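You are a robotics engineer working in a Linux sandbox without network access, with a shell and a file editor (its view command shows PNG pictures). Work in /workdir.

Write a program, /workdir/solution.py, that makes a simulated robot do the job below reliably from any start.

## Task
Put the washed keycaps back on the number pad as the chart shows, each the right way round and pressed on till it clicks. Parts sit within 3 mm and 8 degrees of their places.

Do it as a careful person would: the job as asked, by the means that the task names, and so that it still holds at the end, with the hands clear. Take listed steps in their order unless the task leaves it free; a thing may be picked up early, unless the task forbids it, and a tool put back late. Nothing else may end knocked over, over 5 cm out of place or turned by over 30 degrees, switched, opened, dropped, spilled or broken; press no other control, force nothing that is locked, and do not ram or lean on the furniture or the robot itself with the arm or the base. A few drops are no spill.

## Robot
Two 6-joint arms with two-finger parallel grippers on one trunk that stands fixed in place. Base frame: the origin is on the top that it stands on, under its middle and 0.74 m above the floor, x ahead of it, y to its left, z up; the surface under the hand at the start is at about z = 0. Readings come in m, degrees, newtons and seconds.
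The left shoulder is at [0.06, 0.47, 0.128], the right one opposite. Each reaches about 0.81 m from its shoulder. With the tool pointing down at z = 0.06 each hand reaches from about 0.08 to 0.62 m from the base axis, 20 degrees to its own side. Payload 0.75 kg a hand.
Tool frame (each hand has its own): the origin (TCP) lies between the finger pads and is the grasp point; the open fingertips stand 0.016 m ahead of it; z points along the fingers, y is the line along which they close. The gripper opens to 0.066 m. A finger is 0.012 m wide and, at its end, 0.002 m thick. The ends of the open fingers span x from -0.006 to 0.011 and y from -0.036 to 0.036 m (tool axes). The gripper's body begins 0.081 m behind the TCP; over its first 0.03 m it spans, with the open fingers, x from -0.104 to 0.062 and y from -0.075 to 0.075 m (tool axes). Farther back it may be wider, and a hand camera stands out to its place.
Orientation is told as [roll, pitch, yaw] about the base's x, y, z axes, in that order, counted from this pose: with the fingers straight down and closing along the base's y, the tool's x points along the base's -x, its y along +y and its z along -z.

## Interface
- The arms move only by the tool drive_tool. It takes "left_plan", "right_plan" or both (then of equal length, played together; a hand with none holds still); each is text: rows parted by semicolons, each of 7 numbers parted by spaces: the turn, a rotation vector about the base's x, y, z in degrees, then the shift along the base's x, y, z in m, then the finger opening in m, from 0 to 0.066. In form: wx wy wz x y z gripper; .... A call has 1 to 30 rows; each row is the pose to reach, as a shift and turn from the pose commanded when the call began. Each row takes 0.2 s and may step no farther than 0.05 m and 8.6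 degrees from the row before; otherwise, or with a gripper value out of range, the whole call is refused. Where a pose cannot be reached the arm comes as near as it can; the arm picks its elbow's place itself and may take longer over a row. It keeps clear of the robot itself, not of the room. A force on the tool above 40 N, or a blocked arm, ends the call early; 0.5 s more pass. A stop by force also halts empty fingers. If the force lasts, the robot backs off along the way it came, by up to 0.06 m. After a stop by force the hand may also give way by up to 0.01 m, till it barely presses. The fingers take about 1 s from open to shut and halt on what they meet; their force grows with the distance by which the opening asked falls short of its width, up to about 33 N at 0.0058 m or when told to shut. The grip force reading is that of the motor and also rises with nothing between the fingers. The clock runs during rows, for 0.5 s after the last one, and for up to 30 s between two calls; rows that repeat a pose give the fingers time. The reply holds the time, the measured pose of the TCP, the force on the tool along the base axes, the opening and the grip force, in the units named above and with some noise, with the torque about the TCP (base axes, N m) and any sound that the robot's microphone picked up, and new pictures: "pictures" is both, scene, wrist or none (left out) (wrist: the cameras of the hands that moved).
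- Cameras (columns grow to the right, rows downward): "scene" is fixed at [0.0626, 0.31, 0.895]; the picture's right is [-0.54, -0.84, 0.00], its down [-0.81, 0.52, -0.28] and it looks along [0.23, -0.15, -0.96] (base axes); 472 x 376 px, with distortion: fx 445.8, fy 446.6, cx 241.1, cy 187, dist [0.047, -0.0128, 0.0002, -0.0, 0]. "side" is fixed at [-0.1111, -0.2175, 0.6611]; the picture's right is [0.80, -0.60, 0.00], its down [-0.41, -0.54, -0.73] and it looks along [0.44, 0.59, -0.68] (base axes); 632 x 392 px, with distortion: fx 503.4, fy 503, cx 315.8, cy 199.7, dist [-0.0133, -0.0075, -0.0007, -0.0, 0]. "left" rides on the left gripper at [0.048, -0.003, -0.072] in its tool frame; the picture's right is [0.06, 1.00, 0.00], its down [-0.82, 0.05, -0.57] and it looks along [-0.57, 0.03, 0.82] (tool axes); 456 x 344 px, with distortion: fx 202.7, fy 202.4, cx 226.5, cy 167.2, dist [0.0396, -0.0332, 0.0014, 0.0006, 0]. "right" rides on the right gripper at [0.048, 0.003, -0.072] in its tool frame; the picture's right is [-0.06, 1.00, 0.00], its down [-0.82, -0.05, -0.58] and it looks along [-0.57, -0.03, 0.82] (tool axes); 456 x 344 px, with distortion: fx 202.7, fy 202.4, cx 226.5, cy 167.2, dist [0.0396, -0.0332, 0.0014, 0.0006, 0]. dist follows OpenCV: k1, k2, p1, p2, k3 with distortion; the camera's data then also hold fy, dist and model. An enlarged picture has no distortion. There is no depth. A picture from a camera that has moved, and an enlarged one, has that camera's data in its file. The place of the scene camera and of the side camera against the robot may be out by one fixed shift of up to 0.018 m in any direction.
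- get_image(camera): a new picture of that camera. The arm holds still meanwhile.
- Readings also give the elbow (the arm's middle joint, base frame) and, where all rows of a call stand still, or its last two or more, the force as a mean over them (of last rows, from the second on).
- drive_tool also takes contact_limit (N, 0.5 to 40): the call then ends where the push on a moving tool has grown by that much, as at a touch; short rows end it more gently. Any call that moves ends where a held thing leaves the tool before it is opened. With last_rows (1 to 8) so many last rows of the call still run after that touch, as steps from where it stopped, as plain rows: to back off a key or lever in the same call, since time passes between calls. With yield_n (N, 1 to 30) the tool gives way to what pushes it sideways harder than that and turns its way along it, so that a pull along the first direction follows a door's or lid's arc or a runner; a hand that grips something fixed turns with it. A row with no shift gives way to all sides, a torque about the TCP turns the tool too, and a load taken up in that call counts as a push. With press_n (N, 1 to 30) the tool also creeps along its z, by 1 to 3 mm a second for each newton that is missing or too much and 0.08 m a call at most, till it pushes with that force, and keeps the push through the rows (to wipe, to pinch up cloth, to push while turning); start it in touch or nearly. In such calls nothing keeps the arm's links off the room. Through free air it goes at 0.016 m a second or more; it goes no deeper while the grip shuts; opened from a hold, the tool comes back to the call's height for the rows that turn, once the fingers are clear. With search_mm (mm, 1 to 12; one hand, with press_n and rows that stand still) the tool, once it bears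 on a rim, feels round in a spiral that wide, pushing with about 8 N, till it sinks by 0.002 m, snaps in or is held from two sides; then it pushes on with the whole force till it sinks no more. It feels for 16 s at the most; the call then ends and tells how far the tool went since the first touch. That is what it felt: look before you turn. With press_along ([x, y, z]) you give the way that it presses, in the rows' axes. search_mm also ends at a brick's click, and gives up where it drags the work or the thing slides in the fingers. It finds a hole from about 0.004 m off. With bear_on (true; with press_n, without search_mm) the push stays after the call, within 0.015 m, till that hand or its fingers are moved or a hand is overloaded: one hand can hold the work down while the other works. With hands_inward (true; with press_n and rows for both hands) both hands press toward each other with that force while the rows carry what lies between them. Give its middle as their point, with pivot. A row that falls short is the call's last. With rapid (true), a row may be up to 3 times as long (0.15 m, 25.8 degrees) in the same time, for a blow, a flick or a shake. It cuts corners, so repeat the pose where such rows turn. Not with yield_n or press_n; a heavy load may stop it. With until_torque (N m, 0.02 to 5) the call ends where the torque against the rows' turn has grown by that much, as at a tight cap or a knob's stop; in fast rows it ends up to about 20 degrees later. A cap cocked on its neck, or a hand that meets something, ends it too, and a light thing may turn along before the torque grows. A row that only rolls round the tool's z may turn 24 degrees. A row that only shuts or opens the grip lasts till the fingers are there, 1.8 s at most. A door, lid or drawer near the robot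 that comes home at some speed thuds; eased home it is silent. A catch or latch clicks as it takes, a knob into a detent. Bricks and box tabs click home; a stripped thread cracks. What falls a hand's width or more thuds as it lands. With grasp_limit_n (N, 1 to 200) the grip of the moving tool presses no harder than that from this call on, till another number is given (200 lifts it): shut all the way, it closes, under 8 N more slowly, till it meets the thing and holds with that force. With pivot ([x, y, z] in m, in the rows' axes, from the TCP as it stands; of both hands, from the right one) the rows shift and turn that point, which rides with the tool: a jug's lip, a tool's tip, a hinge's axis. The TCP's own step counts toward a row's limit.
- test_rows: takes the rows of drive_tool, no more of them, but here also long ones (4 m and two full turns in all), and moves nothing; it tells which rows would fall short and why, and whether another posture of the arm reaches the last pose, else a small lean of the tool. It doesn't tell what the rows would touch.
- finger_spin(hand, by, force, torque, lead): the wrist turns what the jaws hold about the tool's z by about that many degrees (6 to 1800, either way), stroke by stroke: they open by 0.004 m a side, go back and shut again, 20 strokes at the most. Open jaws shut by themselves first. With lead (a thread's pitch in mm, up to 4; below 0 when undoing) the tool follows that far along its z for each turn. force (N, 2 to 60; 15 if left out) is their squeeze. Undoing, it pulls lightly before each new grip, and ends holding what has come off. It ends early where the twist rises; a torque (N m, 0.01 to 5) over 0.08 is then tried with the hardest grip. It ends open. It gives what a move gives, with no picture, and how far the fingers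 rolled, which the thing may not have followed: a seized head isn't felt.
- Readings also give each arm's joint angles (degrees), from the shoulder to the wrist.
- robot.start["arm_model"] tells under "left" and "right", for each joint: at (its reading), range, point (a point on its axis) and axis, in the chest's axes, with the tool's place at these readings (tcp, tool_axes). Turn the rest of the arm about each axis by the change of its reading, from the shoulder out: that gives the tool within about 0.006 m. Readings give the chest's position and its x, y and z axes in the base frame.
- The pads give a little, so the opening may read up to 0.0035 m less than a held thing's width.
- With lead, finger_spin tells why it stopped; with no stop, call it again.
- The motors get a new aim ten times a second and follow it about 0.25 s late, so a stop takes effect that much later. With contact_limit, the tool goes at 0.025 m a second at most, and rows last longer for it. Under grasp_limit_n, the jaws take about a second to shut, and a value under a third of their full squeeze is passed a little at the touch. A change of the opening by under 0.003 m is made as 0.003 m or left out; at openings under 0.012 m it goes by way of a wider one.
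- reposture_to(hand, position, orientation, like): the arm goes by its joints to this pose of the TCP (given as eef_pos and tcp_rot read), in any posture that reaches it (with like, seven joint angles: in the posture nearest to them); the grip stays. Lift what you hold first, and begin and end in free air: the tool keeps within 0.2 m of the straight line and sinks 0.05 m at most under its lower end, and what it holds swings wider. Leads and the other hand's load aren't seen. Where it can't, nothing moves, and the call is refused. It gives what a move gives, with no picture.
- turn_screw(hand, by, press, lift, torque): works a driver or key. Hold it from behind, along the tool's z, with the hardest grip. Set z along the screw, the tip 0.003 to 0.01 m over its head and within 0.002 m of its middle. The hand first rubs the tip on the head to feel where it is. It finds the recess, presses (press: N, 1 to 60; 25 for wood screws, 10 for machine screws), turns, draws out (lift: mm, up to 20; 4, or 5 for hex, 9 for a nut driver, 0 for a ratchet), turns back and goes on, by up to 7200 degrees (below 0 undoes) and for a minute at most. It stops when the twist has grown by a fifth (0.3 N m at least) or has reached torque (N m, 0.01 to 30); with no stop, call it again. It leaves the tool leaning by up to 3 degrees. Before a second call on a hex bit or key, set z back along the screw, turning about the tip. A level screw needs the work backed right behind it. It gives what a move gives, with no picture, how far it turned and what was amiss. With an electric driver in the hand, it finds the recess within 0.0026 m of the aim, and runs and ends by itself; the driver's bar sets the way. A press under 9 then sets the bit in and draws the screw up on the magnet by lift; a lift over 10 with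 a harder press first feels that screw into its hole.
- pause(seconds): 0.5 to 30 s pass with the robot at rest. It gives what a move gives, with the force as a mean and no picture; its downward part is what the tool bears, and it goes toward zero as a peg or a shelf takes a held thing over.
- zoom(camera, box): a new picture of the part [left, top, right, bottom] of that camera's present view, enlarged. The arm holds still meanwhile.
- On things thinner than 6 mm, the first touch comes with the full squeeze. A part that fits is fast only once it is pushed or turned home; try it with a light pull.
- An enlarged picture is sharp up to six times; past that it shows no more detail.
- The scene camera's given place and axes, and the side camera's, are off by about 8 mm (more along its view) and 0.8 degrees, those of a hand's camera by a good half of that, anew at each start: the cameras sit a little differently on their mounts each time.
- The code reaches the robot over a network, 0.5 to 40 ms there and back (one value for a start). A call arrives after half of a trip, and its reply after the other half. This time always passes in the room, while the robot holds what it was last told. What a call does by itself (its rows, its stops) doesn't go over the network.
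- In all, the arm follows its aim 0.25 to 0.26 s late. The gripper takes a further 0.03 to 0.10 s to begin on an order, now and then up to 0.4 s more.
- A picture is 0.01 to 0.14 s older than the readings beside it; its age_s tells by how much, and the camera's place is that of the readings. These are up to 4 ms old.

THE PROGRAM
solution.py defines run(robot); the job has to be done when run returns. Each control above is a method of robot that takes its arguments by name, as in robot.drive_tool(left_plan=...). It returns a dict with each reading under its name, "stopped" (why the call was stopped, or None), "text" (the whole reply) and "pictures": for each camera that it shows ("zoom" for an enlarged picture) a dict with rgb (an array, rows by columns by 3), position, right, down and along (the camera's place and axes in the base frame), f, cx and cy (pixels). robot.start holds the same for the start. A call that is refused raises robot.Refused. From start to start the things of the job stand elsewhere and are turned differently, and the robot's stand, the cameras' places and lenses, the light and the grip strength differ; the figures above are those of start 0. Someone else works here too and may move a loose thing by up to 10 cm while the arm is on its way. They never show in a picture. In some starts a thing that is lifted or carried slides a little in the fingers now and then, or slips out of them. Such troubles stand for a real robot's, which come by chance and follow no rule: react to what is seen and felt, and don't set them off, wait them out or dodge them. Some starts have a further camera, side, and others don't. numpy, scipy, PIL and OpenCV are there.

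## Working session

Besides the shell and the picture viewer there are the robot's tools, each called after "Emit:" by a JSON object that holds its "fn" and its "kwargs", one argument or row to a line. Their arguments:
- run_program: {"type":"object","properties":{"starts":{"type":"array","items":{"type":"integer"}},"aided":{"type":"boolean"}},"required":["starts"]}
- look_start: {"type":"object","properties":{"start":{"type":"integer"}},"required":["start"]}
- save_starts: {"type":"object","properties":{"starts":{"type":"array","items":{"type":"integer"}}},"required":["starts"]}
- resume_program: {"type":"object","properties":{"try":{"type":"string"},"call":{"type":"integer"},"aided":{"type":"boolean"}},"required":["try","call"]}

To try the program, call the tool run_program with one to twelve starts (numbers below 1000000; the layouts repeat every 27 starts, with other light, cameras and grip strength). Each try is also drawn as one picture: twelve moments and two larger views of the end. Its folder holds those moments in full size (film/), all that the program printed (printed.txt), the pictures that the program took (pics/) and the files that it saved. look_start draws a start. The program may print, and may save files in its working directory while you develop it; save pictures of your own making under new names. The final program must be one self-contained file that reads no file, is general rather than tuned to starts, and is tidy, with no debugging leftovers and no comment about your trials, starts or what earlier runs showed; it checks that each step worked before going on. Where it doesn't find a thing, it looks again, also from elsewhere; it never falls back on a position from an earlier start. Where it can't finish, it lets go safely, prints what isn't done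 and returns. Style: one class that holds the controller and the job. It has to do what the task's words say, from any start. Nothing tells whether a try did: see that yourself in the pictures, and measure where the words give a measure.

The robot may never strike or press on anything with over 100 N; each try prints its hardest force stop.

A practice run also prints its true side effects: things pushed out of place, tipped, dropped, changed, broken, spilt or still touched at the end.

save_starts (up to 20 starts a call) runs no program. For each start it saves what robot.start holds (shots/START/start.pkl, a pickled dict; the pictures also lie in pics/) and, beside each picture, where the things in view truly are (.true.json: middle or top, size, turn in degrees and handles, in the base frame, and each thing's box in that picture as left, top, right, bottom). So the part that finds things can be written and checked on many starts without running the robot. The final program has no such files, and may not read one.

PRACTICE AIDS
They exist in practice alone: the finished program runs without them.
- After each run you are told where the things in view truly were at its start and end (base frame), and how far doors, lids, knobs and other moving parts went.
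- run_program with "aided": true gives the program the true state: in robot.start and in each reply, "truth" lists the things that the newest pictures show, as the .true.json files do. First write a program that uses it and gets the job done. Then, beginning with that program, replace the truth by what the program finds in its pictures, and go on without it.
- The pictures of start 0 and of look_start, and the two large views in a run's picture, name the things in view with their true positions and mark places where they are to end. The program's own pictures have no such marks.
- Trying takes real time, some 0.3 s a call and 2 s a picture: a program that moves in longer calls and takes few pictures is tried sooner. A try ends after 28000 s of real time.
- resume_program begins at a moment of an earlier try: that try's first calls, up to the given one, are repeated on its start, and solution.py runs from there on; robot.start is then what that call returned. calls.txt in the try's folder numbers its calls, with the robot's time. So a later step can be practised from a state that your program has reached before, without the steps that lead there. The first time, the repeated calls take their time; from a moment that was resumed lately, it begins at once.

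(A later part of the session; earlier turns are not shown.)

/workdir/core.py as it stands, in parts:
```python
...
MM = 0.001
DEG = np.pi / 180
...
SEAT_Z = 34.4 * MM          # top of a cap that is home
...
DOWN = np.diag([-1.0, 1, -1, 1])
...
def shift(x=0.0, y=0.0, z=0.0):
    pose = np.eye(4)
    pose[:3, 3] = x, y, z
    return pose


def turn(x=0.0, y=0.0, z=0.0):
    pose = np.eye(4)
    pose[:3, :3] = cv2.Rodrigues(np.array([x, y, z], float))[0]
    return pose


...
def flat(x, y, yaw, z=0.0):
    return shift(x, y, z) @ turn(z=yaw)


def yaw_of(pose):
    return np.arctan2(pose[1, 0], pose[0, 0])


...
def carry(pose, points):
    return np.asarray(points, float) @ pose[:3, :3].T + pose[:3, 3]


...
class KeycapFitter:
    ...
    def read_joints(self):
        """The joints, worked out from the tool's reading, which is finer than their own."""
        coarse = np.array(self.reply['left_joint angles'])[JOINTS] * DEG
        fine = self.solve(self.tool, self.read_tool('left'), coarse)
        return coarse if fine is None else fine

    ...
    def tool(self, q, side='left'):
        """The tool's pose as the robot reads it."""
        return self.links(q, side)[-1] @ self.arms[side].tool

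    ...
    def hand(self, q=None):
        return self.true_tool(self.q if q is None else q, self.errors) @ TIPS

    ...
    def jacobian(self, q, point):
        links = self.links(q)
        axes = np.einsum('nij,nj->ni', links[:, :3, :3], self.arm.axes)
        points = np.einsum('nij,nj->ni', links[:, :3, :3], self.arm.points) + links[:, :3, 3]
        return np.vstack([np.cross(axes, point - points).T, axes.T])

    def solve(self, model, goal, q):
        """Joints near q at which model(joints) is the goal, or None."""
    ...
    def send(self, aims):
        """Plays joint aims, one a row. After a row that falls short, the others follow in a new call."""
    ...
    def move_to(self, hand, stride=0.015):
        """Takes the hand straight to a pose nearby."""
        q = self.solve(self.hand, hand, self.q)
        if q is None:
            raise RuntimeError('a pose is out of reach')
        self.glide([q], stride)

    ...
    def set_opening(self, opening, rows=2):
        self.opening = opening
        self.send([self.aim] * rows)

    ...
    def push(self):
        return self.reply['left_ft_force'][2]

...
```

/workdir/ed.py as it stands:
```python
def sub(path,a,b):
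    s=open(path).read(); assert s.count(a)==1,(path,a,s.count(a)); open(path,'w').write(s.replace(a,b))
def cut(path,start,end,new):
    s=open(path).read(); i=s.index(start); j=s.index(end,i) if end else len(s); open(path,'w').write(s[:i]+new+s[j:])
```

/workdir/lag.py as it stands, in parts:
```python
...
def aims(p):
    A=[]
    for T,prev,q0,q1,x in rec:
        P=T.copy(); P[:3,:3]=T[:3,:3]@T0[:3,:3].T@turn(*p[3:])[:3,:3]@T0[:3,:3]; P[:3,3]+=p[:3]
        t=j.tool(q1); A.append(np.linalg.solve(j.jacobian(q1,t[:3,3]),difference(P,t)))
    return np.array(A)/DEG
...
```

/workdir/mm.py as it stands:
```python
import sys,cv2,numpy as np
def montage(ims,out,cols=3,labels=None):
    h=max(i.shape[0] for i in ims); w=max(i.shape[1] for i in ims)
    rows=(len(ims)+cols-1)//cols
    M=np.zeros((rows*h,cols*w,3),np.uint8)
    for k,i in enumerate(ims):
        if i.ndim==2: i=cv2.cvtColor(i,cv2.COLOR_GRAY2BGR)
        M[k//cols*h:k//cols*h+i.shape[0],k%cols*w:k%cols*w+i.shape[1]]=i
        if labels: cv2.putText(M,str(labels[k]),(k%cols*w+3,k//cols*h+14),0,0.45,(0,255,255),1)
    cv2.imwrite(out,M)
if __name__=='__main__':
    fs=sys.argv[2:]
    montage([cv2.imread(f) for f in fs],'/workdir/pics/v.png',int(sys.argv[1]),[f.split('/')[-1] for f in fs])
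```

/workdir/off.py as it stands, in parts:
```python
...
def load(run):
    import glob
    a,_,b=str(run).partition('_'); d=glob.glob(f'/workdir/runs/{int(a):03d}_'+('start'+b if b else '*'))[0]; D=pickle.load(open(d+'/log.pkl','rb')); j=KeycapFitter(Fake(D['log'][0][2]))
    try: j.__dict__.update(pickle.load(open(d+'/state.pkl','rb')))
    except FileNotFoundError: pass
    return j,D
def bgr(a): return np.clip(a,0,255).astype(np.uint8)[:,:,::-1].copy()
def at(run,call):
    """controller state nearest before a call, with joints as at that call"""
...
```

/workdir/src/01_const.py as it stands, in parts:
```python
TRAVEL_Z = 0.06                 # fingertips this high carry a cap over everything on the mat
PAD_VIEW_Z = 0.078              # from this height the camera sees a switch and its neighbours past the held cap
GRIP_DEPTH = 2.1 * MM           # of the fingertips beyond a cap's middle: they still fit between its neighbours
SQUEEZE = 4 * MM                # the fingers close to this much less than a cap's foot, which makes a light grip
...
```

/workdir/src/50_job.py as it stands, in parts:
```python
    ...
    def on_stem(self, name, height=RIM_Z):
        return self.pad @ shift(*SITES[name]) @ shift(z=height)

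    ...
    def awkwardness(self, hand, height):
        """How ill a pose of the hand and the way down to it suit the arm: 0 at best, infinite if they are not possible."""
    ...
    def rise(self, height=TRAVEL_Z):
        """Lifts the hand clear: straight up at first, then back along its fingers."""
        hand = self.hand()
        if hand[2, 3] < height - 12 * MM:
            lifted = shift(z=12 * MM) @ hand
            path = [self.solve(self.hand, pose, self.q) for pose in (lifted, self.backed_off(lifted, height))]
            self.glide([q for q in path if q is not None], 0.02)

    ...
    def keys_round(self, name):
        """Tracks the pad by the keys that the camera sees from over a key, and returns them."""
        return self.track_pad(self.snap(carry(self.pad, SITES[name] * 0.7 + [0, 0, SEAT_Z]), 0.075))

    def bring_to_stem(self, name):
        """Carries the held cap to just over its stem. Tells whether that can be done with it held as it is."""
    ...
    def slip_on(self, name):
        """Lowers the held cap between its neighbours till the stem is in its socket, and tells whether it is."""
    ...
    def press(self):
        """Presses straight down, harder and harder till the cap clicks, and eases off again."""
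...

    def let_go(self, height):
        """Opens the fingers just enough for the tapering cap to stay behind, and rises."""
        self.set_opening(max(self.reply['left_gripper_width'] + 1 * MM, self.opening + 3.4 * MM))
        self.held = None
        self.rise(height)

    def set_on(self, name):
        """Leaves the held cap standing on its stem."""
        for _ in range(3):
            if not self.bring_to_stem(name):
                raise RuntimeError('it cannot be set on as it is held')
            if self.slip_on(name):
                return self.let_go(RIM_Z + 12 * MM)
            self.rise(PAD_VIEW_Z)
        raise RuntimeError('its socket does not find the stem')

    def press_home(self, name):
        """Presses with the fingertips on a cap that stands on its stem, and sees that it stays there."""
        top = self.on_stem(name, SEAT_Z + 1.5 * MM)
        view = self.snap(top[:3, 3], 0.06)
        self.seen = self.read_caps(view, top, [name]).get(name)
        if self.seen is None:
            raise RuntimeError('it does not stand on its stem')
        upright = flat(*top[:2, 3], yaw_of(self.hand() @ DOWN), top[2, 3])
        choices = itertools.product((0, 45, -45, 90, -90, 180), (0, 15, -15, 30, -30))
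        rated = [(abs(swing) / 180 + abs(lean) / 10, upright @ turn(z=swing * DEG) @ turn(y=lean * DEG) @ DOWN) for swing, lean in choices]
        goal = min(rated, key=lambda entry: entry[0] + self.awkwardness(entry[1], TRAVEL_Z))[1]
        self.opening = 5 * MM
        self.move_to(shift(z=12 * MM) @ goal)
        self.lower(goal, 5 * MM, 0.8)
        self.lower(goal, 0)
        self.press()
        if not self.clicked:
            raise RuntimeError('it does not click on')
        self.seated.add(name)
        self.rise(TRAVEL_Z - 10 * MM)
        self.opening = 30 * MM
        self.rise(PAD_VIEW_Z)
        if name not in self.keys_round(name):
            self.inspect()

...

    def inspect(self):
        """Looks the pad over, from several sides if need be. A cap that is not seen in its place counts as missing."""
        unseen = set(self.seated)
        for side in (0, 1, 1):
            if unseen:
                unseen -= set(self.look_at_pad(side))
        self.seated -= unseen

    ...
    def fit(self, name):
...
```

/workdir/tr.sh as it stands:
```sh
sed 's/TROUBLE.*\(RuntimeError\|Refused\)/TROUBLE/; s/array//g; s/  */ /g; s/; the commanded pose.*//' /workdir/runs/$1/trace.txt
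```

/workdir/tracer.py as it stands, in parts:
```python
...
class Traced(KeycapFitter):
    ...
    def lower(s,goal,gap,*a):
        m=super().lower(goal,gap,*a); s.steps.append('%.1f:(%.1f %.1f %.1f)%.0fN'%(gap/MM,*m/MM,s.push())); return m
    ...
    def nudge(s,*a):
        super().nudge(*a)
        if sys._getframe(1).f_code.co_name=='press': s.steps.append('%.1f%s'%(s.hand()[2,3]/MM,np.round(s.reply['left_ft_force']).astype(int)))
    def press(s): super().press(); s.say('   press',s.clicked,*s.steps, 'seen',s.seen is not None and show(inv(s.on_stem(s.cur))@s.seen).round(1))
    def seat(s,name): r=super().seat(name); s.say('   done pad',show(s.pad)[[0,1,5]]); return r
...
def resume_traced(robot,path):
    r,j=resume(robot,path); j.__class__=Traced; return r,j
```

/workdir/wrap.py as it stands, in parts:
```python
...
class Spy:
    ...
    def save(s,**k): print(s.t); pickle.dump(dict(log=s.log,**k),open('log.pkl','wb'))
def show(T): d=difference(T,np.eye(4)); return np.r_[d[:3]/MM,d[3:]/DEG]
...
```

```bash
cd /workdir && sh tr.sh 030_start7 | cut -c1-230
```

```text
#10 102s eight picked 4.0:(-1.6 0.5 4.5)2N 0.0:(-0.8 1.0 -0.6)2N w 0.0165 held (([-1.2, 0. , -8. , 0.2, 20.3, -0.1]), 0)
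#15 109s eight held (([-0.8, -0.1, -7.7, 0.2, 20.3, -0.2]), 0) pad [249.84 249.28 -89.79]
#20 114s eight slip True 11.5:(0.9 0.9 10.8)1N 6.5:(0.6 0.9 6.6)2N 2.8:(0.1 1.0 3.3)2N 1.6:(0.3 0.3 0.8)2N -2.4:(0.8 -0.3 -2.2)3N
#22 118s eight let go 0.0165 [(0.0175, 0.0, [0, -1, 2]), (0.0175, 0.1, [-1, 0, -2])] ([0.269, 0.259, 0.03], 0) ([0.268, 0.26, 0.03], 0)
#29 126s eight press True 5.0:(1.7 -0.7 8.3)1N 0.0:(1.9 -0.6 2.0)2N 35.6[ 4 -3 12] 34.3[ 4 -3 17] 34.7[ 1 0 -2] seen [-0.1 0. -2.4 0. 0. 3. ]
#32 131s eight done pad [250.07 249.52 -89.93]
#41 143s four picked 4.0:(0.8 0.0 3.4)1N 0.0:(-0.7 0.3 0.6)1N w 0.0162 held (([-0.8, -0. , -6.1, -0.1, 30.1, 0. ]), 1)
#46 148s four held (([-0.9, -0.2, -5.8, -0.2, 30.1, 0.4]), 1) pad [250.11 249.46 -89.87]
#51 154s four slip True 6.5:(0.9 0.2 10.5)1N 2.8:(-0.0 -1.5 4.1)2N 1.6:(-1.7 -0.8 -0.2)2N 0.8:(-1.5 -0.6 -0.2)2N -2.4:(-1.2 0.3 -1.6)0N
#53 157s four let go 0.0162 [(0.0162, 9.9, [-2, 0, 1]), (0.0162, 8.7, [0, -1, -2])] ([0.248, 0.279, 0.031], 1) ([0.253, 0.278, 0.05], 2)
#54 157s four TROUBLE: it does not stand on its stem | 
#64 170s six picked 4.0:(-0.6 -0.8 4.2)1N 0.0:(-0.8 -0.4 -1.5)1N w 0.0168 held (([-0.3, 0. , -9.7, 0.1, -0. , -0.2]), 2)
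#69 177s six held (([-0.4, -0.1, -9.5, 0.1, -0. , -0.1]), 2) pad [249.25 249.76 -89.39]
#76 185s six slip True 11.5:(0.7 -0.4 10.9)2N 6.5:(0.2 0.5 7.5)2N 2.8:(-0.1 0.9 1.5)1N 1.6:(-0.8 1.0 0.7)2N 0.8:(-0.6 1.2 0.6)0N -2.4:(0.4 -0.2 -1.1)1N -2.1:(0.3 -0.1 -1.7)2N
#78 189s six let go 0.0168 [(0.0178, 0.1, [1, 0, 1]), (0.0178, 0.0, [0, 0, -2])] ([0.249, 0.24, 0.031], 0) ([0.248, 0.241, 0.03], 0)
#85 197s six press True 5.0:(3.9 -4.3 12.2)1N 0.0:(0.5 -0.9 0.7)0N 35.8[ 2 -3 13] 34.5[ 3 -5 14] 34.6[ 1 -1 3] seen [ 0.1 -0.3 -2.4 0. 0. 0.3]
#88 202s six done pad [249.09 249.45 -89.41]
#98 214s five picked 4.0:(-0.3 0.0 3.2)1N 0.0:(0.3 -0.3 1.2)0N 0.0:(0.3 -0.6 -0.5)2N w 0.0165 held (([-1.2, -0. , -8.4, -0.1, 10.2, -0.4]), 1)
#103 220s five held (([-1. , -0.2, -8.3, -0.2, 10.2, -0. ]), 1) pad [249.09 249.6 -89.36]
#111 229s five slip True 11.5:(-3.1 0.8 10.0)1N 10.5:(-1.9 1.3 8.5)0N 9.5:(-0.5 -0.4 8.9)0N 6.5:(3.1 -2.1 8.4)1N 2.8:(2.1 -0.9 4.5)2N 1.6:(0.3 -0.9 2.7)2N 0.8:(-0.1 -0.1 0.2)5N -2.4:(0.5 0.5 -2.0)11N
#113 233s five let go 0.0165 [(0.0175, 0.9, [2, -1, 1]), (0.0172, 0.6, [-1, 0, -2])] ([0.248, 0.26, 0.031], 0) ([0.248, 0.259, 0.05], 1)
#114 233s five TROUBLE: it does not stand on its stem | 
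#124 247s nine picked 4.0:(-0.7 -1.1 3.5)1N 0.0:(-0.8 -0.7 0.1)1N w 0.0165 held (([-1.4, -0. , -6.9, -0.2, 30.1, -0.3]), 1)
#129 251s nine held (([-1.1, 0.1, -6.9, 0.2, 30.1, -1.6]), 1) pad [249.3 248.43 -90.46]
#139 263s nine slip False 6.5:(-0.3 -2.3 9.8)-0N 2.8:(0.1 -2.2 6.9)2N 1.6:(-0.6 -1.5 1.7)1N 0.8:(-0.5 -0.2 -0.4)3N -2.4:(-0.5 -0.2 -0.5)5N -0.0:(-0.3 -0.2 -1.0)6N -0.5:(-0.2 -0.2 -1.1)5N -0.6:(-0.3 -0.2 -1.1)4N -0.6:(-0.3 -0.1 -1.
#145 270s nine held (([-1.6, -0.2, -7. , -0.1, 30.1, -0.5]), 1) pad [249.24 249. -90.32]
#152 278s nine slip True 11.5:(-1.3 -0.8 11.4)-2N 10.5:(-1.3 -1.2 11.8)-0N 9.5:(-0.3 -0.3 11.7)1N 6.5:(1.3 -0.2 9.8)1N 2.8:(0.7 0.5 2.7)1N -2.4:(0.8 -0.6 -0.6)3N -1.6:(0.6 -0.7 -1.3)9N
#154 282s nine let go 0.0162 [(0.0182, 0.8, [-1, 2, -1]), (0.0178, 0.0, [0, 0, -1])] ([0.267, 0.239, 0.031], 2) ([0.267, 0.241, 0.03], 0)
#162 292s nine press True 5.0:(0.7 -2.1 9.5)0N 0.0:(-0.1 -1.3 1.8)2N 35.4[ 1 -2 12] 35.2[ 2 -3 18] 34.3[ 2 -3 25] 34.6[ 0 -1 2] seen [-1.4 -0.2 -2.4 0. 0. -4.1]
#165 297s nine done pad [249.07 250.5 -89.85]
#175 312s plus picked 4.0:(-0.3 0.2 4.2)2N 0.0:(-0.5 0.3 0.5)2N w 0.0162 held (([ 0. , -0. , -7.5, -0. , 9.8, -0.3]), 1)
#181 320s plus held (([ 0.1, -0.1, -7.2, -0.1, 9.8, -0.1]), 1) pad [248.59 250.29 -89.74]
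#185 324s plus slip True 6.5:(-1.5 -1.2 6.8)2N 2.8:(-1.7 -1.1 2.9)2N 1.6:(-0.4 0.4 1.2)2N -2.4:(0.6 -0.3 -1.6)2N
#187 328s plus let go 0.0162 [(0.0162, 8.9, [0, -1, 0]), (0.0162, 9.6, [0, -1, -2])] ([0.258, 0.222, 0.031], 0) ([0.259, 0.223, 0.051], 1)
#188 328s plus TROUBLE: it does not stand on its stem | 
#199 344s seven picked 4.0:(0.4 1.4 4.3)1N 0.0:(1.2 0.4 -0.1)1N w 0.0165 held (([-1.8, -0. , -8.3, -0.1, 10. , 0. ]), 1)
#205 353s seven held (([-1.6, 0. , -8.1, -0. , 10. , -0.7]), 1) pad [249.16 250.26 -89.81]
#209 357s seven slip False 11.5:(0.8 1.0 10.8)2N 6.5:(-0.6 -1.0 6.6)1N 2.8:(-0.7 -0.6 3.1)2N -2.4:(-0.1 -0.2 0.4)11N
#215 364s seven held (([-1.6, 0. , -8.1, -0. , 10. , -0.6]), 1) pad [248.85 250.48 -89.86]
#219 368s seven slip True 11.5:(-0.8 -0.4 11.6)1N 6.5:(-0.4 -0.5 5.9)2N 2.8:(-0.2 -0.5 3.1)2N -2.4:(-0.4 0.3 -1.4)6N
#221 373s seven let go 0.0162 [(0.0178, 1.1, [1, -1, -1]), (0.0175, 0.0, [0, 0, -2])] ([0.266, 0.28, 0.032], 1) ([0.265, 0.281, 0.03], 0)
#228 382s seven press True 5.0:(1.3 -0.7 9.4)1N 0.0:(0.3 0.1 -0.1)4N 35.3[ 1 -1 15] 34.6[ 0 -1 23] 34.8[ 1 -2 4] seen [-1.5 -2. -2.4 0. 0. 0.7]
#231 386s seven done pad [247.85 251.42 -88.48]
```

```bash
cd /workdir && python3 - <<'E'
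from ed import *
sub('src/01_const.py','GRIP_DEPTH = 2.1 * MM','GRIP_DEPTH = 0.6 * MM')
cut('src/50_job.py','    def let_go(self','    def inspect','''    def let_go(self, height):
        """Opens the fingers just enough for the tapering cap to stay behind, and rises."""
        self.set_opening(self.reply['left_gripper_width'] + (1.6 if self.clicked else 3.2) * MM)
        self.held = None
        self.rise(height)

    def press_top(self, name):
        """Presses with the fingertips on a cap that stands on its stem."""
        top = self.on_stem(name, SEAT_Z + 1.5 * MM)
        upright = flat(*top[:2, 3], yaw_of(self.hand() @ DOWN), top[2, 3])
        choices = itertools.product((0, 45, -45, 90, -90, 180), (0, 15, -15, 30, -30))
        rated = [(abs(swing) / 180 + abs(lean) / 10, upright @ turn(z=swing * DEG) @ turn(y=lean * DEG) @ DOWN) for swing, lean in choices]
        goal = min(rated, key=lambda entry: entry[0] + self.awkwardness(entry[1], TRAVEL_Z))[1]
        self.opening = 5 * MM
        self.move_to(shift(z=12 * MM) @ goal)
        self.lower(goal, 5 * MM, 0.8)
        self.lower(goal, 0)
        self.press()
        self.rise(TRAVEL_Z - 10 * MM)
        self.opening = 30 * MM
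        self.rise(PAD_VIEW_Z)

    def seat(self, name):
        """Sets the held cap on its stem, presses it home and sees that it stays there."""
        self.clicked = False
        for _ in range(3):
            if not self.bring_to_stem(name):
                raise RuntimeError('it cannot be set on as it is held')
            if self.slip_on(name):
                break
            self.rise(PAD_VIEW_Z)
        else:
            raise RuntimeError('its socket does not find the stem')
        self.opening -= SQUEEZE
        self.press()
        self.let_go(PAD_VIEW_Z)
        if not self.clicked:
            raise RuntimeError('it does not click on')
        self.seated.add(name)
        if name not in self.keys_round(name):
            self.inspect()

''')
sub('tracer.py',", 'seen',s.seen is not None and show(inv(s.on_stem(s.cur))@s.seen).round(1))",")")
sub('tracer.py',"def press(s): super()","def press(s): s.steps=[]; super()")
E
sh build.sh
cat > solution.py <<'E'
import sys; sys.path.insert(0,'/workdir')
from tracer import *
def run(robot):
    r,j=resume_traced(robot,'/workdir/runs/021_start7/state%d.pkl'%93)
    try:
        for n in ['eight','four','six','five','nine','plus','seven']: j.fit(n)
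    finally: r.save(V=j.V)
E
```

```text
(no output)
```

Emit:
{"fn": "resume_program", "kwargs": {
  "try": "021_start7",
  "call": 93,
  "aided": true
}}

```text
start 7: the program ran to its end; ended at 335 s after 190 calls; force stops 0; side effects: none; picture: runs/031_start7/film.png
truly, at the start (base frame, m): number pad middle [0.255, 0.25, 0.011], turned -90.0 degrees; num keycap middle [0.043, 0.339, 0.006], turned 140.0 degrees; slash keycap middle [0.23, 0.342, 0.006], turned -108.0 degrees; star keycap middle [0.317, 0.159, 0.006], turned -126.0 degrees; minus keycap middle [0.046, 0.242, 0.006], turned 3.0 degrees; seven keycap middle [0.074, 0.176, 0.006], turned 107.0 degrees; eight keycap middle [0.164, 0.282, 0.006], turned 10.0 degrees; nine keycap middle [0.176, 0.41, 0.006], turned -101.0 degrees; plus keycap middle [0.402, 0.201, 0.006], turned 118.0 degrees; four keycap middle [0.222, 0.482, 0.006], turned -109.0 degrees; five keycap middle [0.288, 0.1, 0.006], turned -7.0 degrees; six keycap middle [0.249, 0.174, 0.006], turned 155.0 degrees; one keycap middle [0.393, 0.269, 0.006], turned -14.0 degrees; two keycap middle [0.066, 0.038, 0.006], turned -100.0 degrees; three keycap middle [0.093, 0.254, 0.006], turned -130.0 degrees; enter keycap middle [0.36, 0.352, 0.006], turned -156.0 degrees
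truly, at the end (base frame, m): number pad middle [0.247, 0.26, 0.011], turned -86.0 degrees; num keycap middle [0.043, 0.339, 0.006], turned 140.0 degrees; slash keycap middle [0.23, 0.342, 0.006], turned -108.0 degrees; star keycap middle [0.317, 0.159, 0.006], turned -126.0 degrees; minus keycap middle [0.046, 0.242, 0.006], turned 3.0 degrees; seven keycap middle [0.258, 0.289, 0.029], turned -86.0 degrees; eight keycap middle [0.259, 0.27, 0.029], turned -86.0 degrees; nine keycap middle [0.26, 0.251, 0.029], turned -86.0 degrees; plus keycap middle [0.252, 0.231, 0.029], turned -86.0 degrees; four keycap middle [0.239, 0.288, 0.03], turned -86.0 degrees; five keycap middle [0.24, 0.269, 0.029], turned -86.0 degrees; six keycap middle [0.241, 0.25, 0.029], turned -86.0 degrees; one keycap middle [0.393, 0.269, 0.006], turned -14.0 degrees; two keycap middle [0.066, 0.038, 0.006], turned -100.0 degrees; three keycap middle [0.093, 0.254, 0.006], turned -130.0 degrees; enter keycap middle [0.36, 0.352, 0.006], turned -156.0 degrees
Cap "four" needs another try: it does not click on
{'test_rows': [14, 8.436246871948242], 'drive_tool': [142, 481.9659540653229], 'zoom': [34, 43.277082443237305]}
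```

```bash
cd /workdir && sh tr.sh 031_start7 | cut -c1-230
```

```text
#10 102s eight picked 4.0:(-1.1 1.0 4.4)2N 0.0:(-0.7 0.7 -0.2)2N w 0.0158 held (([-0.2, -0. , -6.1, -0.1, 20. , -0.2]), 0)
#15 108s eight held (([ 0.2, -0.3, -5.9, -0.4, 20. , 1.6]), 0) pad [249.81 249.47 -89.84]
#20 114s eight slip True 6.5:(0.9 -0.1 6.6)1N 2.8:(0.7 1.0 1.9)1N 1.6:(0.2 0.9 0.9)1N 0.8:(0.0 0.9 0.8)0N -2.4:(0.4 0.2 -1.8)2N
#23 118s eight press True 28.7[ 0 0 14] 27.7[-1 1 24] 27.9[0 0 2]
#25 122s eight let go 0.0155 [(0.0175, 0.0, [-1, 1, 0]), (0.0175, 0.0, [0, 0, -3])] ([0.268, 0.259, 0.029], 3) ([0.268, 0.26, 0.029], 0)
#26 122s eight done pad [249.64 249.4 -89.8 ]
#35 134s four picked 4.0:(0.2 1.0 5.0)1N 0.0:(-0.8 0.4 0.6)2N w 0.0158 held (([-0.6, 0. , -4.9, 0.1, 30. , -0.1]), 1)
#40 139s four held (([-0.1, -0. , -4.5, 0.3, 30. , -1. ]), 1) pad [249.52 249.56 -89.87]
#48 148s four slip True 11.5:(-0.6 -1.4 11.9)-1N 10.5:(-1.9 -0.7 10.8)-1N 9.5:(-1.7 -0.1 10.8)-0N 6.5:(-0.7 -0.4 9.8)1N 2.8:(2.5 0.0 4.0)1N 1.6:(1.8 0.3 2.1)0N 0.8:(0.8 0.6 -1.1)1N -2.4:(0.5 0.6 -2.5)2N
#53 155s four press False 30.5[-1 2 18] 30.3[-2 3 26] 30.1[-1 3 30] 30.0[-2 4 33] 30.5[2 0 6]
#55 159s four let go 0.0155 [(0.0185, 0.1, [0, 0, 0]), (0.0185, 0.1, [1, 0, -3])] ([0.249, 0.279, 0.03], 3) ([0.249, 0.278, 0.03], 0)
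#55 159s four TROUBLE: it does not click on | 
#64 172s six picked 4.0:(0.1 -1.5 4.8)1N 0.0:(-1.0 -0.4 -0.3)2N w 0.0162 held (([ 0.6, 0. , -7.4, 0.2, 0. , -0.3]), 1)
#69 179s six held (([ 0.1, -0.1, -7.3, 0.2, 0. , -0.2]), 1) pad [250.29 248.87 -90.17]
#75 186s six slip True 11.5:(1.3 1.0 10.8)1N 10.5:(0.2 0.4 10.6)1N 6.5:(-0.0 0.1 6.3)2N 2.8:(-1.0 -0.1 3.0)2N 1.6:(-0.4 -0.5 0.3)0N -2.4:(0.1 -0.7 -1.7)2N
#78 189s six press True 27.5[ 1 -3 13] 26.5[ 3 -3 20] 26.7[ 0 0 -1]
#80 193s six let go 0.0158 [(0.0178, 0.1, [0, 1, 0]), (0.0178, 0.0, [0, -1, -2])] ([0.249, 0.24, 0.029], 0) ([0.249, 0.24, 0.029], 0)
#81 193s six done pad [249.92 248.88 -90.18]
#90 204s five picked 4.0:(-1.7 -1.0 3.3)2N 0.0:(-1.7 -0.5 -0.8)2N w 0.0162 held (([-1.8, 0. , -7.2, 0.1, 10.4, -0.3]), 0)
#95 210s five held (([-2.1, -0.1, -7.1, 0.1, 10.4, -0.4]), 0) pad [249.9 248.73 -90.27]
#100 216s five slip True 11.5:(1.3 2.1 11.0)0N 10.5:(1.1 0.1 9.7)2N 6.5:(0.3 0.1 8.1)1N 2.8:(0.1 0.6 2.2)1N -2.4:(0.1 -0.9 -1.7)3N
#105 223s five press True 28.0[ 2 -1 13] 27.7[-1 2 25] 27.5[ 1 0 29] 26.7[ 1 0 28] 27.0[ 2 -1 3]
#107 227s five let go 0.0158 [(0.0178, 0.0, [-1, 0, 2]), (0.0178, 0.1, [0, 0, -3])] ([0.249, 0.259, 0.029], 1) ([0.245, 0.262, 0.029], 0)
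#108 227s five done pad [245.66 251.97 -88.91]
#118 240s nine picked 4.0:(0.3 -0.4 4.2)2N 0.0:(-0.6 0.0 0.7)1N 0.0:(-0.4 -0.0 -0.1)2N w 0.0162 held (([-0.3, -0. , -6.2, 0. , 30.3, -0.2]), 1)
#123 245s nine held (([-0.3, 0. , -5.9, 0.1, 30.3, -0.7]), 1) pad [245.76 252.04 -88.85]
#129 252s nine slip True 11.5:(-0.9 -0.8 11.3)-1N 6.5:(-0.8 -0.9 10.0)0N 2.8:(1.0 -1.5 7.3)1N 1.6:(-0.3 -0.1 0.5)1N -2.4:(-0.3 0.1 -1.0)4N -2.0:(0.0 -0.2 -2.1)5N
#133 257s nine press True 29.3[ 1 -1 21] 29.2[ 0 1 22] 28.4[-2 1 25] 28.7[0 0 2]
#135 261s nine let go 0.0155 [(0.0175, 0.7, [0, 1, 8]), (0.0172, 0.0, [0, 0, -2])] ([0.264, 0.243, 0.029], 1) ([0.263, 0.247, 0.029], 0)
#136 261s nine done pad [244.36 255.97 -88.31]
#146 277s plus picked 4.0:(0.7 1.0 5.7)2N 0.0:(0.6 1.0 -0.2)2N w 0.0158 held (([-1. , 0. , -6.7, 0.1, 10.1, 0.3]), 1)
#152 285s plus held (([-1. , -0.2, -6. , 0. , 10.1, 1. ]), 1) pad [244.55 255.95 -88.23]
#158 292s plus slip True 11.5:(-0.4 -0.3 10.8)2N 6.5:(0.6 -0.4 6.1)2N 2.8:(-0.5 1.0 2.5)1N 1.6:(-1.8 0.9 -0.0)0N 0.8:(-1.7 1.0 -0.5)-0N -2.4:(-0.7 0.1 -1.2)1N
#161 295s plus press True 28.5[-1 1 13] 27.7[-1 -1 19] 28.5[ 0 1 -1]
#163 299s plus let go 0.0152 [(0.0172, 0.0, [-1, 1, -1]), (0.0172, 0.1, [0, 0, -2])] ([0.254, 0.229, 0.029], 0) ([0.253, 0.229, 0.029], 0)
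#164 299s plus done pad [242.72 257.05 -87.02]
#174 314s seven picked 4.0:(0.3 1.0 4.3)3N 0.0:(0.3 -0.1 -0.5)1N w 0.0158 held (([-0.2, 0. , -6.8, 0. , 10.1, 0. ]), 1)
#180 322s seven held (([-0.2, -0.1, -6.4, 0. , 10.1, -0.1]), 1) pad [242.94 257.03 -87.11]
#185 328s seven slip True 6.5:(-0.5 -1.3 7.0)2N 2.8:(-1.4 -0.4 2.1)2N 1.6:(-1.4 -0.5 1.0)1N 0.8:(-1.1 -0.2 0.8)1N -2.4:(0.5 0.3 -1.5)1N
#187 331s seven press True 27.7[-1 0 13] 27.8[-2 2 4]
#189 335s seven let go 0.0152 [(0.0168, 0.2, [-1, 1, 0]), (0.0168, 0.2, [0, 0, -3])] ([0.259, 0.287, 0.029], 1) ([0.258, 0.289, 0.029], 0)
#190 335s seven done pad [241.5 258.89 -86.03]
```

```bash
cd /workdir && cat > t2.py <<'E'
from off import *
run=sys.argv[1]
j,D=at(run,0 if len(sys.argv)<3 else int(sys.argv[2]))
print('band',j.band/DEG,'sag',j.sag/DEG)
aim=j.aim.copy(); q0=j.q.copy()
for k,(f,a,x) in enumerate(D['log']):
    if f!='drive_tool' or 'left_plan' not in a: continue
    rows=np.array([[float(v) for v in r.split()] for r in a['left_plan'].split(';')])
    T0=j.tool(aim); aims=[]
    for r in rows:
        T=T0.copy(); T[:3,:3]=turn(*r[:3]*DEG)[:3,:3]@T0[:3,:3]; T[:3,3]+=r[3:6]; aims.append(j.solve(j.tool,T,aims[-1] if aims else aim))
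    j.reply=x; q=j.read_joints(); aim=aims[-1]
    if 80<k<140: print(k,len(rows),'z%.1f'%(j.hand(q)[2,3]/MM),'dq',((q-q0)/DEG).round(1)[[0,1,2,4]],'lag',((aim-q)/DEG)[[0,1,2,4]],'first',((aims[0]-q0)/DEG)[[0,1,2,4]] if len(rows)>4 else '',round(x['left_ft_force'][2]))
    q0=q
E
python3 t2.py 31_7
```

```text
band [0.26 0.44 0.34 0.12 0.4  0.21] sag [ 0.07 -1.23  0.92 -0.64 -1.05  0.36]
83 10 z59.8 dq [  2.8  30.2 -38.5  14.3] lag [ 0.17  0.62 -1.29  0.64] first [-0.09  0.54 -1.13  0.36] -1
85 7 z18.5 dq [ 1.4  2.   5.1 -7.5] lag [-0.06  0.8  -0.75  0.3 ] first [ 0.17  0.62 -0.61 -0.15] 2
87 4 z9.1 dq [-0.   0.9  0.5 -0.9] lag [-0.21  0.71 -0.77  0.32] first  2
88 3 z5.0 dq [-0.   0.5 -0.  -0.2] lag [-0.32  0.47 -0.57  0.01] first  2
89 2 z4.6 dq [-0.   0.   0.  -0.1] lag [-0.27  0.44 -0.61  0.06] first  3
90 10 z55.9 dq [-0.9 -2.7 -6.  10. ] lag [-0.36 -0.8  -1.21  0.28] first [-0.27 -0.08 -1.43  1.09] -2
92 15 z81.7 dq [  0.6 -27.7  34.3  -7.6] lag [ 0.11 -0.52  0.1  -0.55] first [ 0.16 -0.8  -0.53 -0.51] 0
94 7 z47.4 dq [-1.4  1.8  5.5 -7.1] lag [-0.06  0.93 -0.29 -0.2 ] first [-0.41  0.36  0.1  -0.55] 1
96 4 z42.2 dq [-0.   0.9  0.1 -0.4] lag [ 0.26  0.81 -0.28 -0.32] first  0
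97 3 z40.9 dq [ 0.2  0.2 -0.  -0.4] lag [ 0.32  0.67 -0.27 -0.08] first  2
98 3 z39.3 dq [-0.1  0.2  0.1 -0.2] lag [ 0.52  0.83 -0.09 -0.42] first  1
99 4 z33.4 dq [ 0.   0.6  0.6 -1.3] lag [ 0.65  0.85 -0.25 -0.22] first  1
100 3 z29.5 dq [ 0.2  0.6  0.1 -0.8] lag [ 0.53  0.81 -0.03 -0.34] first  3
101 4 z28.0 dq [ 0.   0.2  0.1 -0.2] lag [ 0.53  1.41  0.41 -0.48] first  13
102 4 z27.7 dq [ 0.2  0.   0.  -0.1] lag [ 0.37  1.95  0.79 -0.68] first  25
103 4 z27.5 dq [-0.  0.  0. -0.] lag [ 0.37  2.17  0.95 -0.76] first  29
104 4 z26.7 dq [-0.   0.   0.1 -0.2] lag [ 0.37  2.21  0.88 -0.59] first  28
105 3 z27.0 dq [-0.  -0.  -0.   0.1] lag [ 0.42  0.55 -0.32  0.1 ] first  3
106 2 z27.4 dq [ 0.1  0.  -0.1  0.4] lag [ 0.29  0.53 -0.27 -0.35] first  2
107 10 z75.7 dq [ 1.1 -3.8 -6.1 10.8] lag [ 0.19 -0.67 -0.72  0.2 ] first [ 0.29  0.05 -0.96  0.6 ] -3
110 15 z63.4 dq [-36.8  -5.4  14.5  10.3] lag [ 0.01  0.06  0.26 -0.24] first [-0.33 -0.67 -0.04  0.2 ] -1
112 8 z18.6 dq [  1.7   1.9   9.7 -11.5] lag [ 0.32  1.33 -0.02 -0.7 ] first [ 0.53  0.93  0.26 -1.03] 3
114 4 z10.8 dq [-0.   1.6  0.4 -1.9] lag [ 0.27  1.57 -0.06 -0.54] first  2
115 3 z7.4 dq [ 0.   1.1  0.1 -0.5] lag [ 0.22  1.5   0.04 -0.91] first  1
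116 3 z6.5 dq [-0.   0.1  0.1 -0.3] lag [ 0.17  1.49  0.01 -0.87] first  2
117 2 z5.6 dq [-0.   0.3  0.  -0.1] lag [ 0.22  1.18 -0.01 -0.75] first  6
118 10 z59.6 dq [-0.7 -5.  -8.6 14. ] lag [-0.3   0.34 -0.85 -0.03] first [ 0.22  0.46 -0.7   0.08] -2
120 11 z72.7 dq [ 14.5  22.6 -33.7   6.6] lag [ 0.12  0.65 -0.98  0.61] first [ 0.22  1.22 -0.85 -0.03] 0
122 7 z45.4 dq [ 2.3 -0.7  7.3 -6.9] lag [-0.06 -0.63 -0.02 -0.03] first [ 0.12 -0.22 -0.3  -0.18] -1
124 3 z43.7 dq [-0.  -0.   0.5 -0.4] lag [-0.07 -0.57 -0.22  0.12] first  -1
125 3 z42.4 dq [-0.  -0.   0.3 -0.5] lag [-0.06  0.03 -0.28 -0.11] first  0
126 4 z39.7 dq [ 0.1  0.1  0.2 -1. ] lag [-0.11  0.84 -0.17 -0.11] first  1
127 4 z32.9 dq [-0.   1.   0.3 -0.5] lag [-0.11  0.73 -0.31 -0.03] first  1
128 3 z31.3 dq [ 0.   0.3 -0.  -0.1] lag [-0.13  0.87 -0.22 -0.29] first  4
129 3 z30.3 dq [-0.   0.1  0.1 -0.3] lag [-0.11  0.97 -0.32 -0.1 ] first  5
130 4 z29.3 dq [-0.   0.1  0.1 -0.3] lag [-0.09  1.63 -0.06 -0.73] first  21
131 4 z29.2 dq [ 0.  -0.   0.  -0.1] lag [-0.14  1.91  0.04 -0.98] first  22
132 4 z28.4 dq [ 0.1  0.   0.1 -0.2] lag [-0.21  2.27  0.16 -1.24] first  25
133 3 z28.7 dq [-0.   0.  -0.1  0.2] lag [-0.19  0.9  -0.45  0.32] first  2
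134 2 z28.7 dq [-0.3  0.1  0.1  0.4] lag [ 0.07  0.82 -0.51 -0.08] first  8
135 10 z77.6 dq [-1.8 -2.1 -7.6 10.1] lag [-0.51 -0.68 -0.93  0.61] first [-0.06 -0.63 -0.7   0.76] -2
138 14 z109.1 dq [  5.  -17.6  10.3 -18.9] lag [ 0.58 -0.57  0.   -0.3 ] first [ 0.01 -0.68 -0.25 -0.19] 0
139 13 z61.5 dq [  5.5  19.  -15.1  -6.1] lag [ 0.61  0.16 -0.4  -1.17] first [ 0.86  0.4  -0.76 -0.64] 0
```

```bash
cd /workdir && cat > solution.py <<'E'
import sys; sys.path.insert(0,'/workdir')
from tracer import *
def run(robot):
    r,j=resume_traced(robot,'/workdir/runs/021_start7/state%d.pkl'%93)
    j.fit('five')
    out={}
    for i in range(16):
        mode='ABCD'[i%4]; side=(0,90)[i//4%2]
        goal=j.on_stem('five',SEAT_Z)@flat(0,0,side*DEG,-6.5*MM)@turn(y=10*DEG)@DOWN
        j.opening=.026; j.move_to(shift(z=14*MM)@goal); j.lower(goal,4*MM,.8); j.lower(goal,0); j.set_opening(.012)
        j.set_opening(j.reply['left_gripper_width']+1.6*MM); p=j.pad.copy(); d=(j.hand()-goal)[:3,3]/MM; h=j.hand()
        if mode=='A': j.rise(PAD_VIEW_Z)
        if mode in'BD':
            q=j.solve(j.hand,shift(z=(30 if mode=='B' else 15)*MM)@h,j.q); a=q+j.sag+np.sign(q-j.q)*j.band
            j.send([a,a]); j.rise(PAD_VIEW_Z+.005)
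        if mode=='C':
            m=[j.lower(h,g*MM,1).round(4)/MM for g in(3,7)]; j.rise(PAD_VIEW_Z); print(m)
        j.keys_round('five'); print(mode,side,d.round(1),(show(j.pad)-show(p))[[0,1,5]])
E
```

```text
(no output)
```

Emit:
{"fn": "resume_program", "kwargs": {
  "try": "021_start7",
  "call": 93
}}

```text
start 7: the program ran to its end; ended at 303 s after 153 calls; force stops 0; side effects: none; picture: runs/032_start7/film.png
truly, at the start (base frame, m): number pad middle [0.255, 0.25, 0.011], turned -90.0 degrees; num keycap middle [0.043, 0.339, 0.006], turned 140.0 degrees; slash keycap middle [0.23, 0.342, 0.006], turned -108.0 degrees; star keycap middle [0.317, 0.159, 0.006], turned -126.0 degrees; minus keycap middle [0.046, 0.242, 0.006], turned 3.0 degrees; seven keycap middle [0.074, 0.176, 0.006], turned 107.0 degrees; eight keycap middle [0.164, 0.282, 0.006], turned 10.0 degrees; nine keycap middle [0.176, 0.41, 0.006], turned -101.0 degrees; plus keycap middle [0.402, 0.201, 0.006], turned 118.0 degrees; four keycap middle [0.222, 0.482, 0.006], turned -109.0 degrees; five keycap middle [0.288, 0.1, 0.006], turned -7.0 degrees; six keycap middle [0.249, 0.174, 0.006], turned 155.0 degrees; one keycap middle [0.393, 0.269, 0.006], turned -14.0 degrees; two keycap middle [0.066, 0.038, 0.006], turned -100.0 degrees; three keycap middle [0.093, 0.254, 0.006], turned -130.0 degrees; enter keycap middle [0.36, 0.352, 0.006], turned -156.0 degrees
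truly, at the end (base frame, m): number pad middle [0.251, 0.255, 0.011], turned -89.0 degrees; num keycap middle [0.043, 0.339, 0.006], turned 140.0 degrees; slash keycap middle [0.23, 0.342, 0.006], turned -108.0 degrees; star keycap middle [0.317, 0.159, 0.006], turned -126.0 degrees; minus keycap middle [0.046, 0.242, 0.006], turned 3.0 degrees; seven keycap middle [0.074, 0.176, 0.006], turned 107.0 degrees; eight keycap middle [0.164, 0.282, 0.006], turned 10.0 degrees; nine keycap middle [0.176, 0.41, 0.006], turned -101.0 degrees; plus keycap middle [0.402, 0.201, 0.006], turned 118.0 degrees; four keycap middle [0.222, 0.482, 0.006], turned -109.0 degrees; five keycap middle [0.245, 0.264, 0.029], turned -89.0 degrees; six keycap middle [0.249, 0.174, 0.006], turned 155.0 degrees; one keycap middle [0.393, 0.269, 0.006], turned -14.0 degrees; two keycap middle [0.066, 0.038, 0.006], turned -100.0 degrees; three keycap middle [0.093, 0.254, 0.006], turned -130.0 degrees; enter keycap middle [0.36, 0.352, 0.006], turned -156.0 degrees
A 0 [ 0.2  1.1 -1.3] [-0.14  0.22 -0.04]
B 0 [ 0.4  1.2 -1.3] [0.2  0.53 0.27]
[array([0.2, 0.7, 0.3]), array([-1.3,  2.6,  3.1])]
C 0 [-0.  -0.5 -1.7] [-0.88  0.32  0.16]
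D 0 [ 0.6  1.  -0.2] [-0.01  0.19  0.12]
A 90 [ 1.  -0.2 -1.5] [0.26 0.21 0.04]
B 90 [-2.3 -0.4 -0.9] [-0.35  0.22  0.16]
[array([-0.3,  0.4,  0.1]), array([-1.3,  1.2,  2.7])]
C 90 [-2.4 -0.4  0.3] [-0.15  0.17 -0.07]
D 90 [-0.  -0.1 -1.5] [-0.55  0.72  0.08]
A 0 [ 0.3 -0.2 -0.8] [-0.21 -0.19 -0.02]
B 0 [ 0.3  1.5 -0.5] [0.16 0.11 0.09]
[array([-0.2, -0.1, -0.1]), array([-1.6,  3.1,  2.6])]
C 0 [ 0.5  1.2 -0. ] [-0.45  0.19  0.19]
D 0 [-1.   1.7 -1.9] [-0.87  0.33  0.2 ]
A 90 [ 1.1 -0.  -1.1] [ 0.26  0.08 -0.01]
B 90 [-1.  -0.5 -0. ] [-0.25  0.32 -0.04]
[array([-0.3,  0.5,  0. ]), array([-3.7,  2.4,  3. ])]
C 90 [ 0.2 -0.5 -0. ] [-0.56  0.84 -0.15]
D 90 [ 0.4  0.1 -0.3] [-0.15  0.94  0.07]
```

```bash
cd /workdir && cat > solution.py <<'E'
import sys; sys.path.insert(0,'/workdir')
from tracer import *
def run(robot):
    r,j=resume_traced(robot,'/workdir/runs/021_start7/state%d.pkl'%93)
    for n in('eight','six','five'): j.fit(n)
    out={}
    for i in range(16):
        mode='ABab'[i%4]; side=(0,90)[i//4%2]
        goal=j.on_stem('five',SEAT_Z)@flat(0,0,side*DEG,-6*MM)@turn(y=20*DEG)@DOWN
        j.opening=.018; j.move_to(shift(z=14*MM)@goal); j.lower(goal,8*MM,.8); j.lower(goal,4*MM); j.lower(goal,0); j.opening=.01; j.clicked=False
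        rest=j.aim; j.nudge(-j.jacobian(j.q, carry(j.tool(j.q), TIPS[:3, 3]))[2] / STIFFNESS*20,3); j.nudge(rest-j.aim)
        d0=(j.hand()-goal)[:3,3]/MM
        j.set_opening(j.reply['left_gripper_width']+(1.6 if mode in'AB' else .8)*MM); p=j.pad.copy(); d=(j.hand()-goal)[:3,3]/MM; h=j.hand(); w=j.reply['left_gripper_width'],j.reply['left_grip_force'],j.push()
        if mode in'Aa': j.rise(PAD_VIEW_Z)
        else:
            q=j.solve(j.hand,shift(z=30*MM)@h,j.q); a=q+j.sag+np.sign(q-j.q)*j.band
            j.send([a,a]); j.rise(PAD_VIEW_Z+.005)
        j.set_opening(.03); j.keys_round('five'); print(mode,side,d0.round(1),d.round(1),w,(show(j.pad)-show(p))[[0,1,5]].round(1))
E
```

```text
(no output)
```

Emit:
{"fn": "resume_program", "kwargs": {
  "try": "021_start7",
  "call": 93
}}

```text
start 7: the program crashed; ended at 325 s after 173 calls; force stops 1, the hardest at 44 N; side effects: wj key eight is still touched; wj key five is still touched; picture: runs/033_start7/film.png
truly, at the start (base frame, m): number pad middle [0.255, 0.25, 0.011], turned -90.0 degrees; num keycap middle [0.043, 0.339, 0.006], turned 140.0 degrees; slash keycap middle [0.23, 0.342, 0.006], turned -108.0 degrees; star keycap middle [0.317, 0.159, 0.006], turned -126.0 degrees; minus keycap middle [0.046, 0.242, 0.006], turned 3.0 degrees; seven keycap middle [0.074, 0.176, 0.006], turned 107.0 degrees; eight keycap middle [0.164, 0.282, 0.006], turned 10.0 degrees; nine keycap middle [0.176, 0.41, 0.006], turned -101.0 degrees; plus keycap middle [0.402, 0.201, 0.006], turned 118.0 degrees; four keycap middle [0.222, 0.482, 0.006], turned -109.0 degrees; five keycap middle [0.288, 0.1, 0.006], turned -7.0 degrees; six keycap middle [0.249, 0.174, 0.006], turned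 155.0 degrees; one keycap middle [0.393, 0.269, 0.006], turned -14.0 degrees; two keycap middle [0.066, 0.038, 0.006], turned -100.0 degrees; three keycap middle [0.093, 0.254, 0.006], turned -130.0 degrees; enter keycap middle [0.36, 0.352, 0.006], turned -156.0 degrees
truly, at the end (base frame, m): number pad middle [0.249, 0.254, 0.011], turned -93.0 degrees; num keycap middle [0.043, 0.339, 0.006], turned 140.0 degrees; slash keycap middle [0.23, 0.342, 0.006], turned -108.0 degrees; star keycap middle [0.317, 0.159, 0.006], turned -126.0 degrees; minus keycap middle [0.046, 0.242, 0.006], turned 3.0 degrees; seven keycap middle [0.074, 0.176, 0.006], turned 107.0 degrees; eight keycap middle [0.263, 0.263, 0.029], turned -92.0 degrees; nine keycap middle [0.176, 0.41, 0.006], turned -101.0 degrees; plus keycap middle [0.402, 0.201, 0.006], turned 118.0 degrees; four keycap middle [0.222, 0.482, 0.006], turned -109.0 degrees; five keycap middle [0.244, 0.264, 0.029], turned -93.0 degrees; six keycap middle [0.243, 0.245, 0.029], turned -92.0 degrees; one keycap middle [0.393, 0.269, 0.006], turned -14.0 degrees; two keycap middle [0.066, 0.038, 0.006], turned -100.0 degrees; three keycap middle [0.093, 0.254, 0.006], turned -130.0 degrees; enter keycap middle [0.36, 0.352, 0.006], turned -156.0 degrees
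A 0 [ 0.2 -0.9  0.8] [ 0.  -0.2  1.5] (0.0162, 0.4, 1.0) [-0.3  0.4  0.2]
B 0 [-0.1 -1.1  1.1] [-0.4 -0.3  1.6] (0.0162, 0.5, 1.0) [-0.4  0.3  0.1]
a 0 [0.  0.2 1.1] [-0.6  0.8  1.7] (0.0155, 1.8, 1.0) [-1.6  1.6  0.2]
b 0 [ 0.9 -1.1  0.9] [ 0.7 -0.8  1.2] (0.0162, 0.7, 0.9) [0.  0.2 0.2]
A 90 [ 0.5 -0.   0.9] [ 0.9 -1.5  1.2] (0.0165, 1.2, 0.5) [ 0.9 -1.5 -1.1]
B 90 [ 0.6 -0.2  1.2] [ 1.  -2.   1.5] (0.0165, 0.6, -0.2) [-0.1 -1.  -1.2]
a 90 [ 0.2 -0.1  1.1] [ 0.1 -0.6  1.5] (0.0165, 0.9, 1.3) [-0.6  0.7 -0.5]
b 90 [-0.2 -0.4  1.6] [-0.1 -0.8  1.8] (0.0158, 1.5, 0.1) [-0.   0.3 -1. ]
A 0 [-0.4 -0.8  1. ] [-0.1 -0.8  1.3] (0.0162, 0.6, 1.3) [-0.1 -0.3  0.2]
Traceback (most recent call last):
  File "solution.py", line 11, in run
    rest=j.aim; j.nudge(-j.jacobian(j.q, carry(j.tool(j.q), TIPS[:3, 3]))[2] / STIFFNESS*20,3); j.nudge(rest-j.aim)
                ~~~~~~~^^^^^^^^^^^^^^^^^^^^^^^^^^^^^^^^^^^^^^^^^^^^^^^^^^^^^^^^^^^^^^^^^^^^^^^
  File "/workdir/tracer.py", line 19, in nudge
    super().nudge(*a)
    ~~~~~~~~~~~~~^^^^
  File "/workdir/core.py", line 370, in nudge
    self.send([self.aim + change * share for share in np.r_[np.arange(1, rows + 1) / rows, 1]])
    ~~~~~~~~~^^^^^^^^^^^^^^^^^^^^^^^^^^^^^^^^^^^^^^^^^^^^^^^^^^^^^^^^^^^^^^^^^^^^^^^^^^^^^^^^^^
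  File "/workdir/core.py", line 336, in send
    raise RuntimeError(self.reply['stopped'])
RuntimeError: stopped in row 4 (left hand): the force on the tool passed its limit at 44 N (the readings are from after the stop); the commanded pose is now the measured one
```

```bash
cd /workdir && cat > t3.py <<'E'
from off import *
ims=[];lab=[]
for s in (5,6,7):
    S=pickle.load(open(f'runs/021_start{s}/sets.pkl','rb'))
    for i,e in enumerate(S):
        near={n:(t['centre'],t['yaw'],t['tilt']) for n,t in e['truth'].items() if n in CHART and n not in e['seated'] and norm(np.array(t['centre'][:2])-e['point'][:2])<.11 and (t['tilt']>5 or t['centre'][2]>.01)}
        print(s,i,len(e['views']),near)
        if e['views']: ims.append(bgr(e['views'][0].rgb)); lab.append(f'{s}.{i}')
print(ims[0].shape, list(e['truth'].values())[1])
montage([cv2.resize(i,None,fx=.62,fy=.62,interpolation=cv2.INTER_AREA) for i in ims],'pics/v.png',3,lab)
E
python3 t3.py
```

```text
5 0 4 {'enter': ([0.333, 0.187, 0.041], 95.0, 0)}
5 1 5 {'six': ([0.293, 0.165, 0.022], -178.0, 0), 'two': ([0.207, 0.179, 0.008], -26.0, 100), 'enter': ([0.333, 0.187, 0.041], 95.0, 0)}
5 2 4 {'two': ([0.207, 0.179, 0.008], -26.0, 100)}
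6 0 5 {'five': ([0.398, 0.187, 0.027], -84.0, 65), 'six': ([0.399, 0.223, 0.041], -49.0, 0)}
6 1 5 {'plus': ([0.419, 0.184, 0.041], 112.0, 1), 'five': ([0.398, 0.187, 0.027], -84.0, 65), 'six': ([0.399, 0.223, 0.041], -49.0, 0)}
6 2 5 {'four': ([0.189, 0.227, 0.018], -153.0, 0)}
7 0 4 {'enter': ([0.237, 0.233, 0.029], -167.0, 20)}
(347, 456, 3) {'name': 'num keycap', 'centre': [0.071, 0.293, 0.006], 'size': [0.018, 0.018, 0.012], 'yaw': 154.0, 'tilt': 0, 'foot_top_z': [0.0, 0.012]}
```

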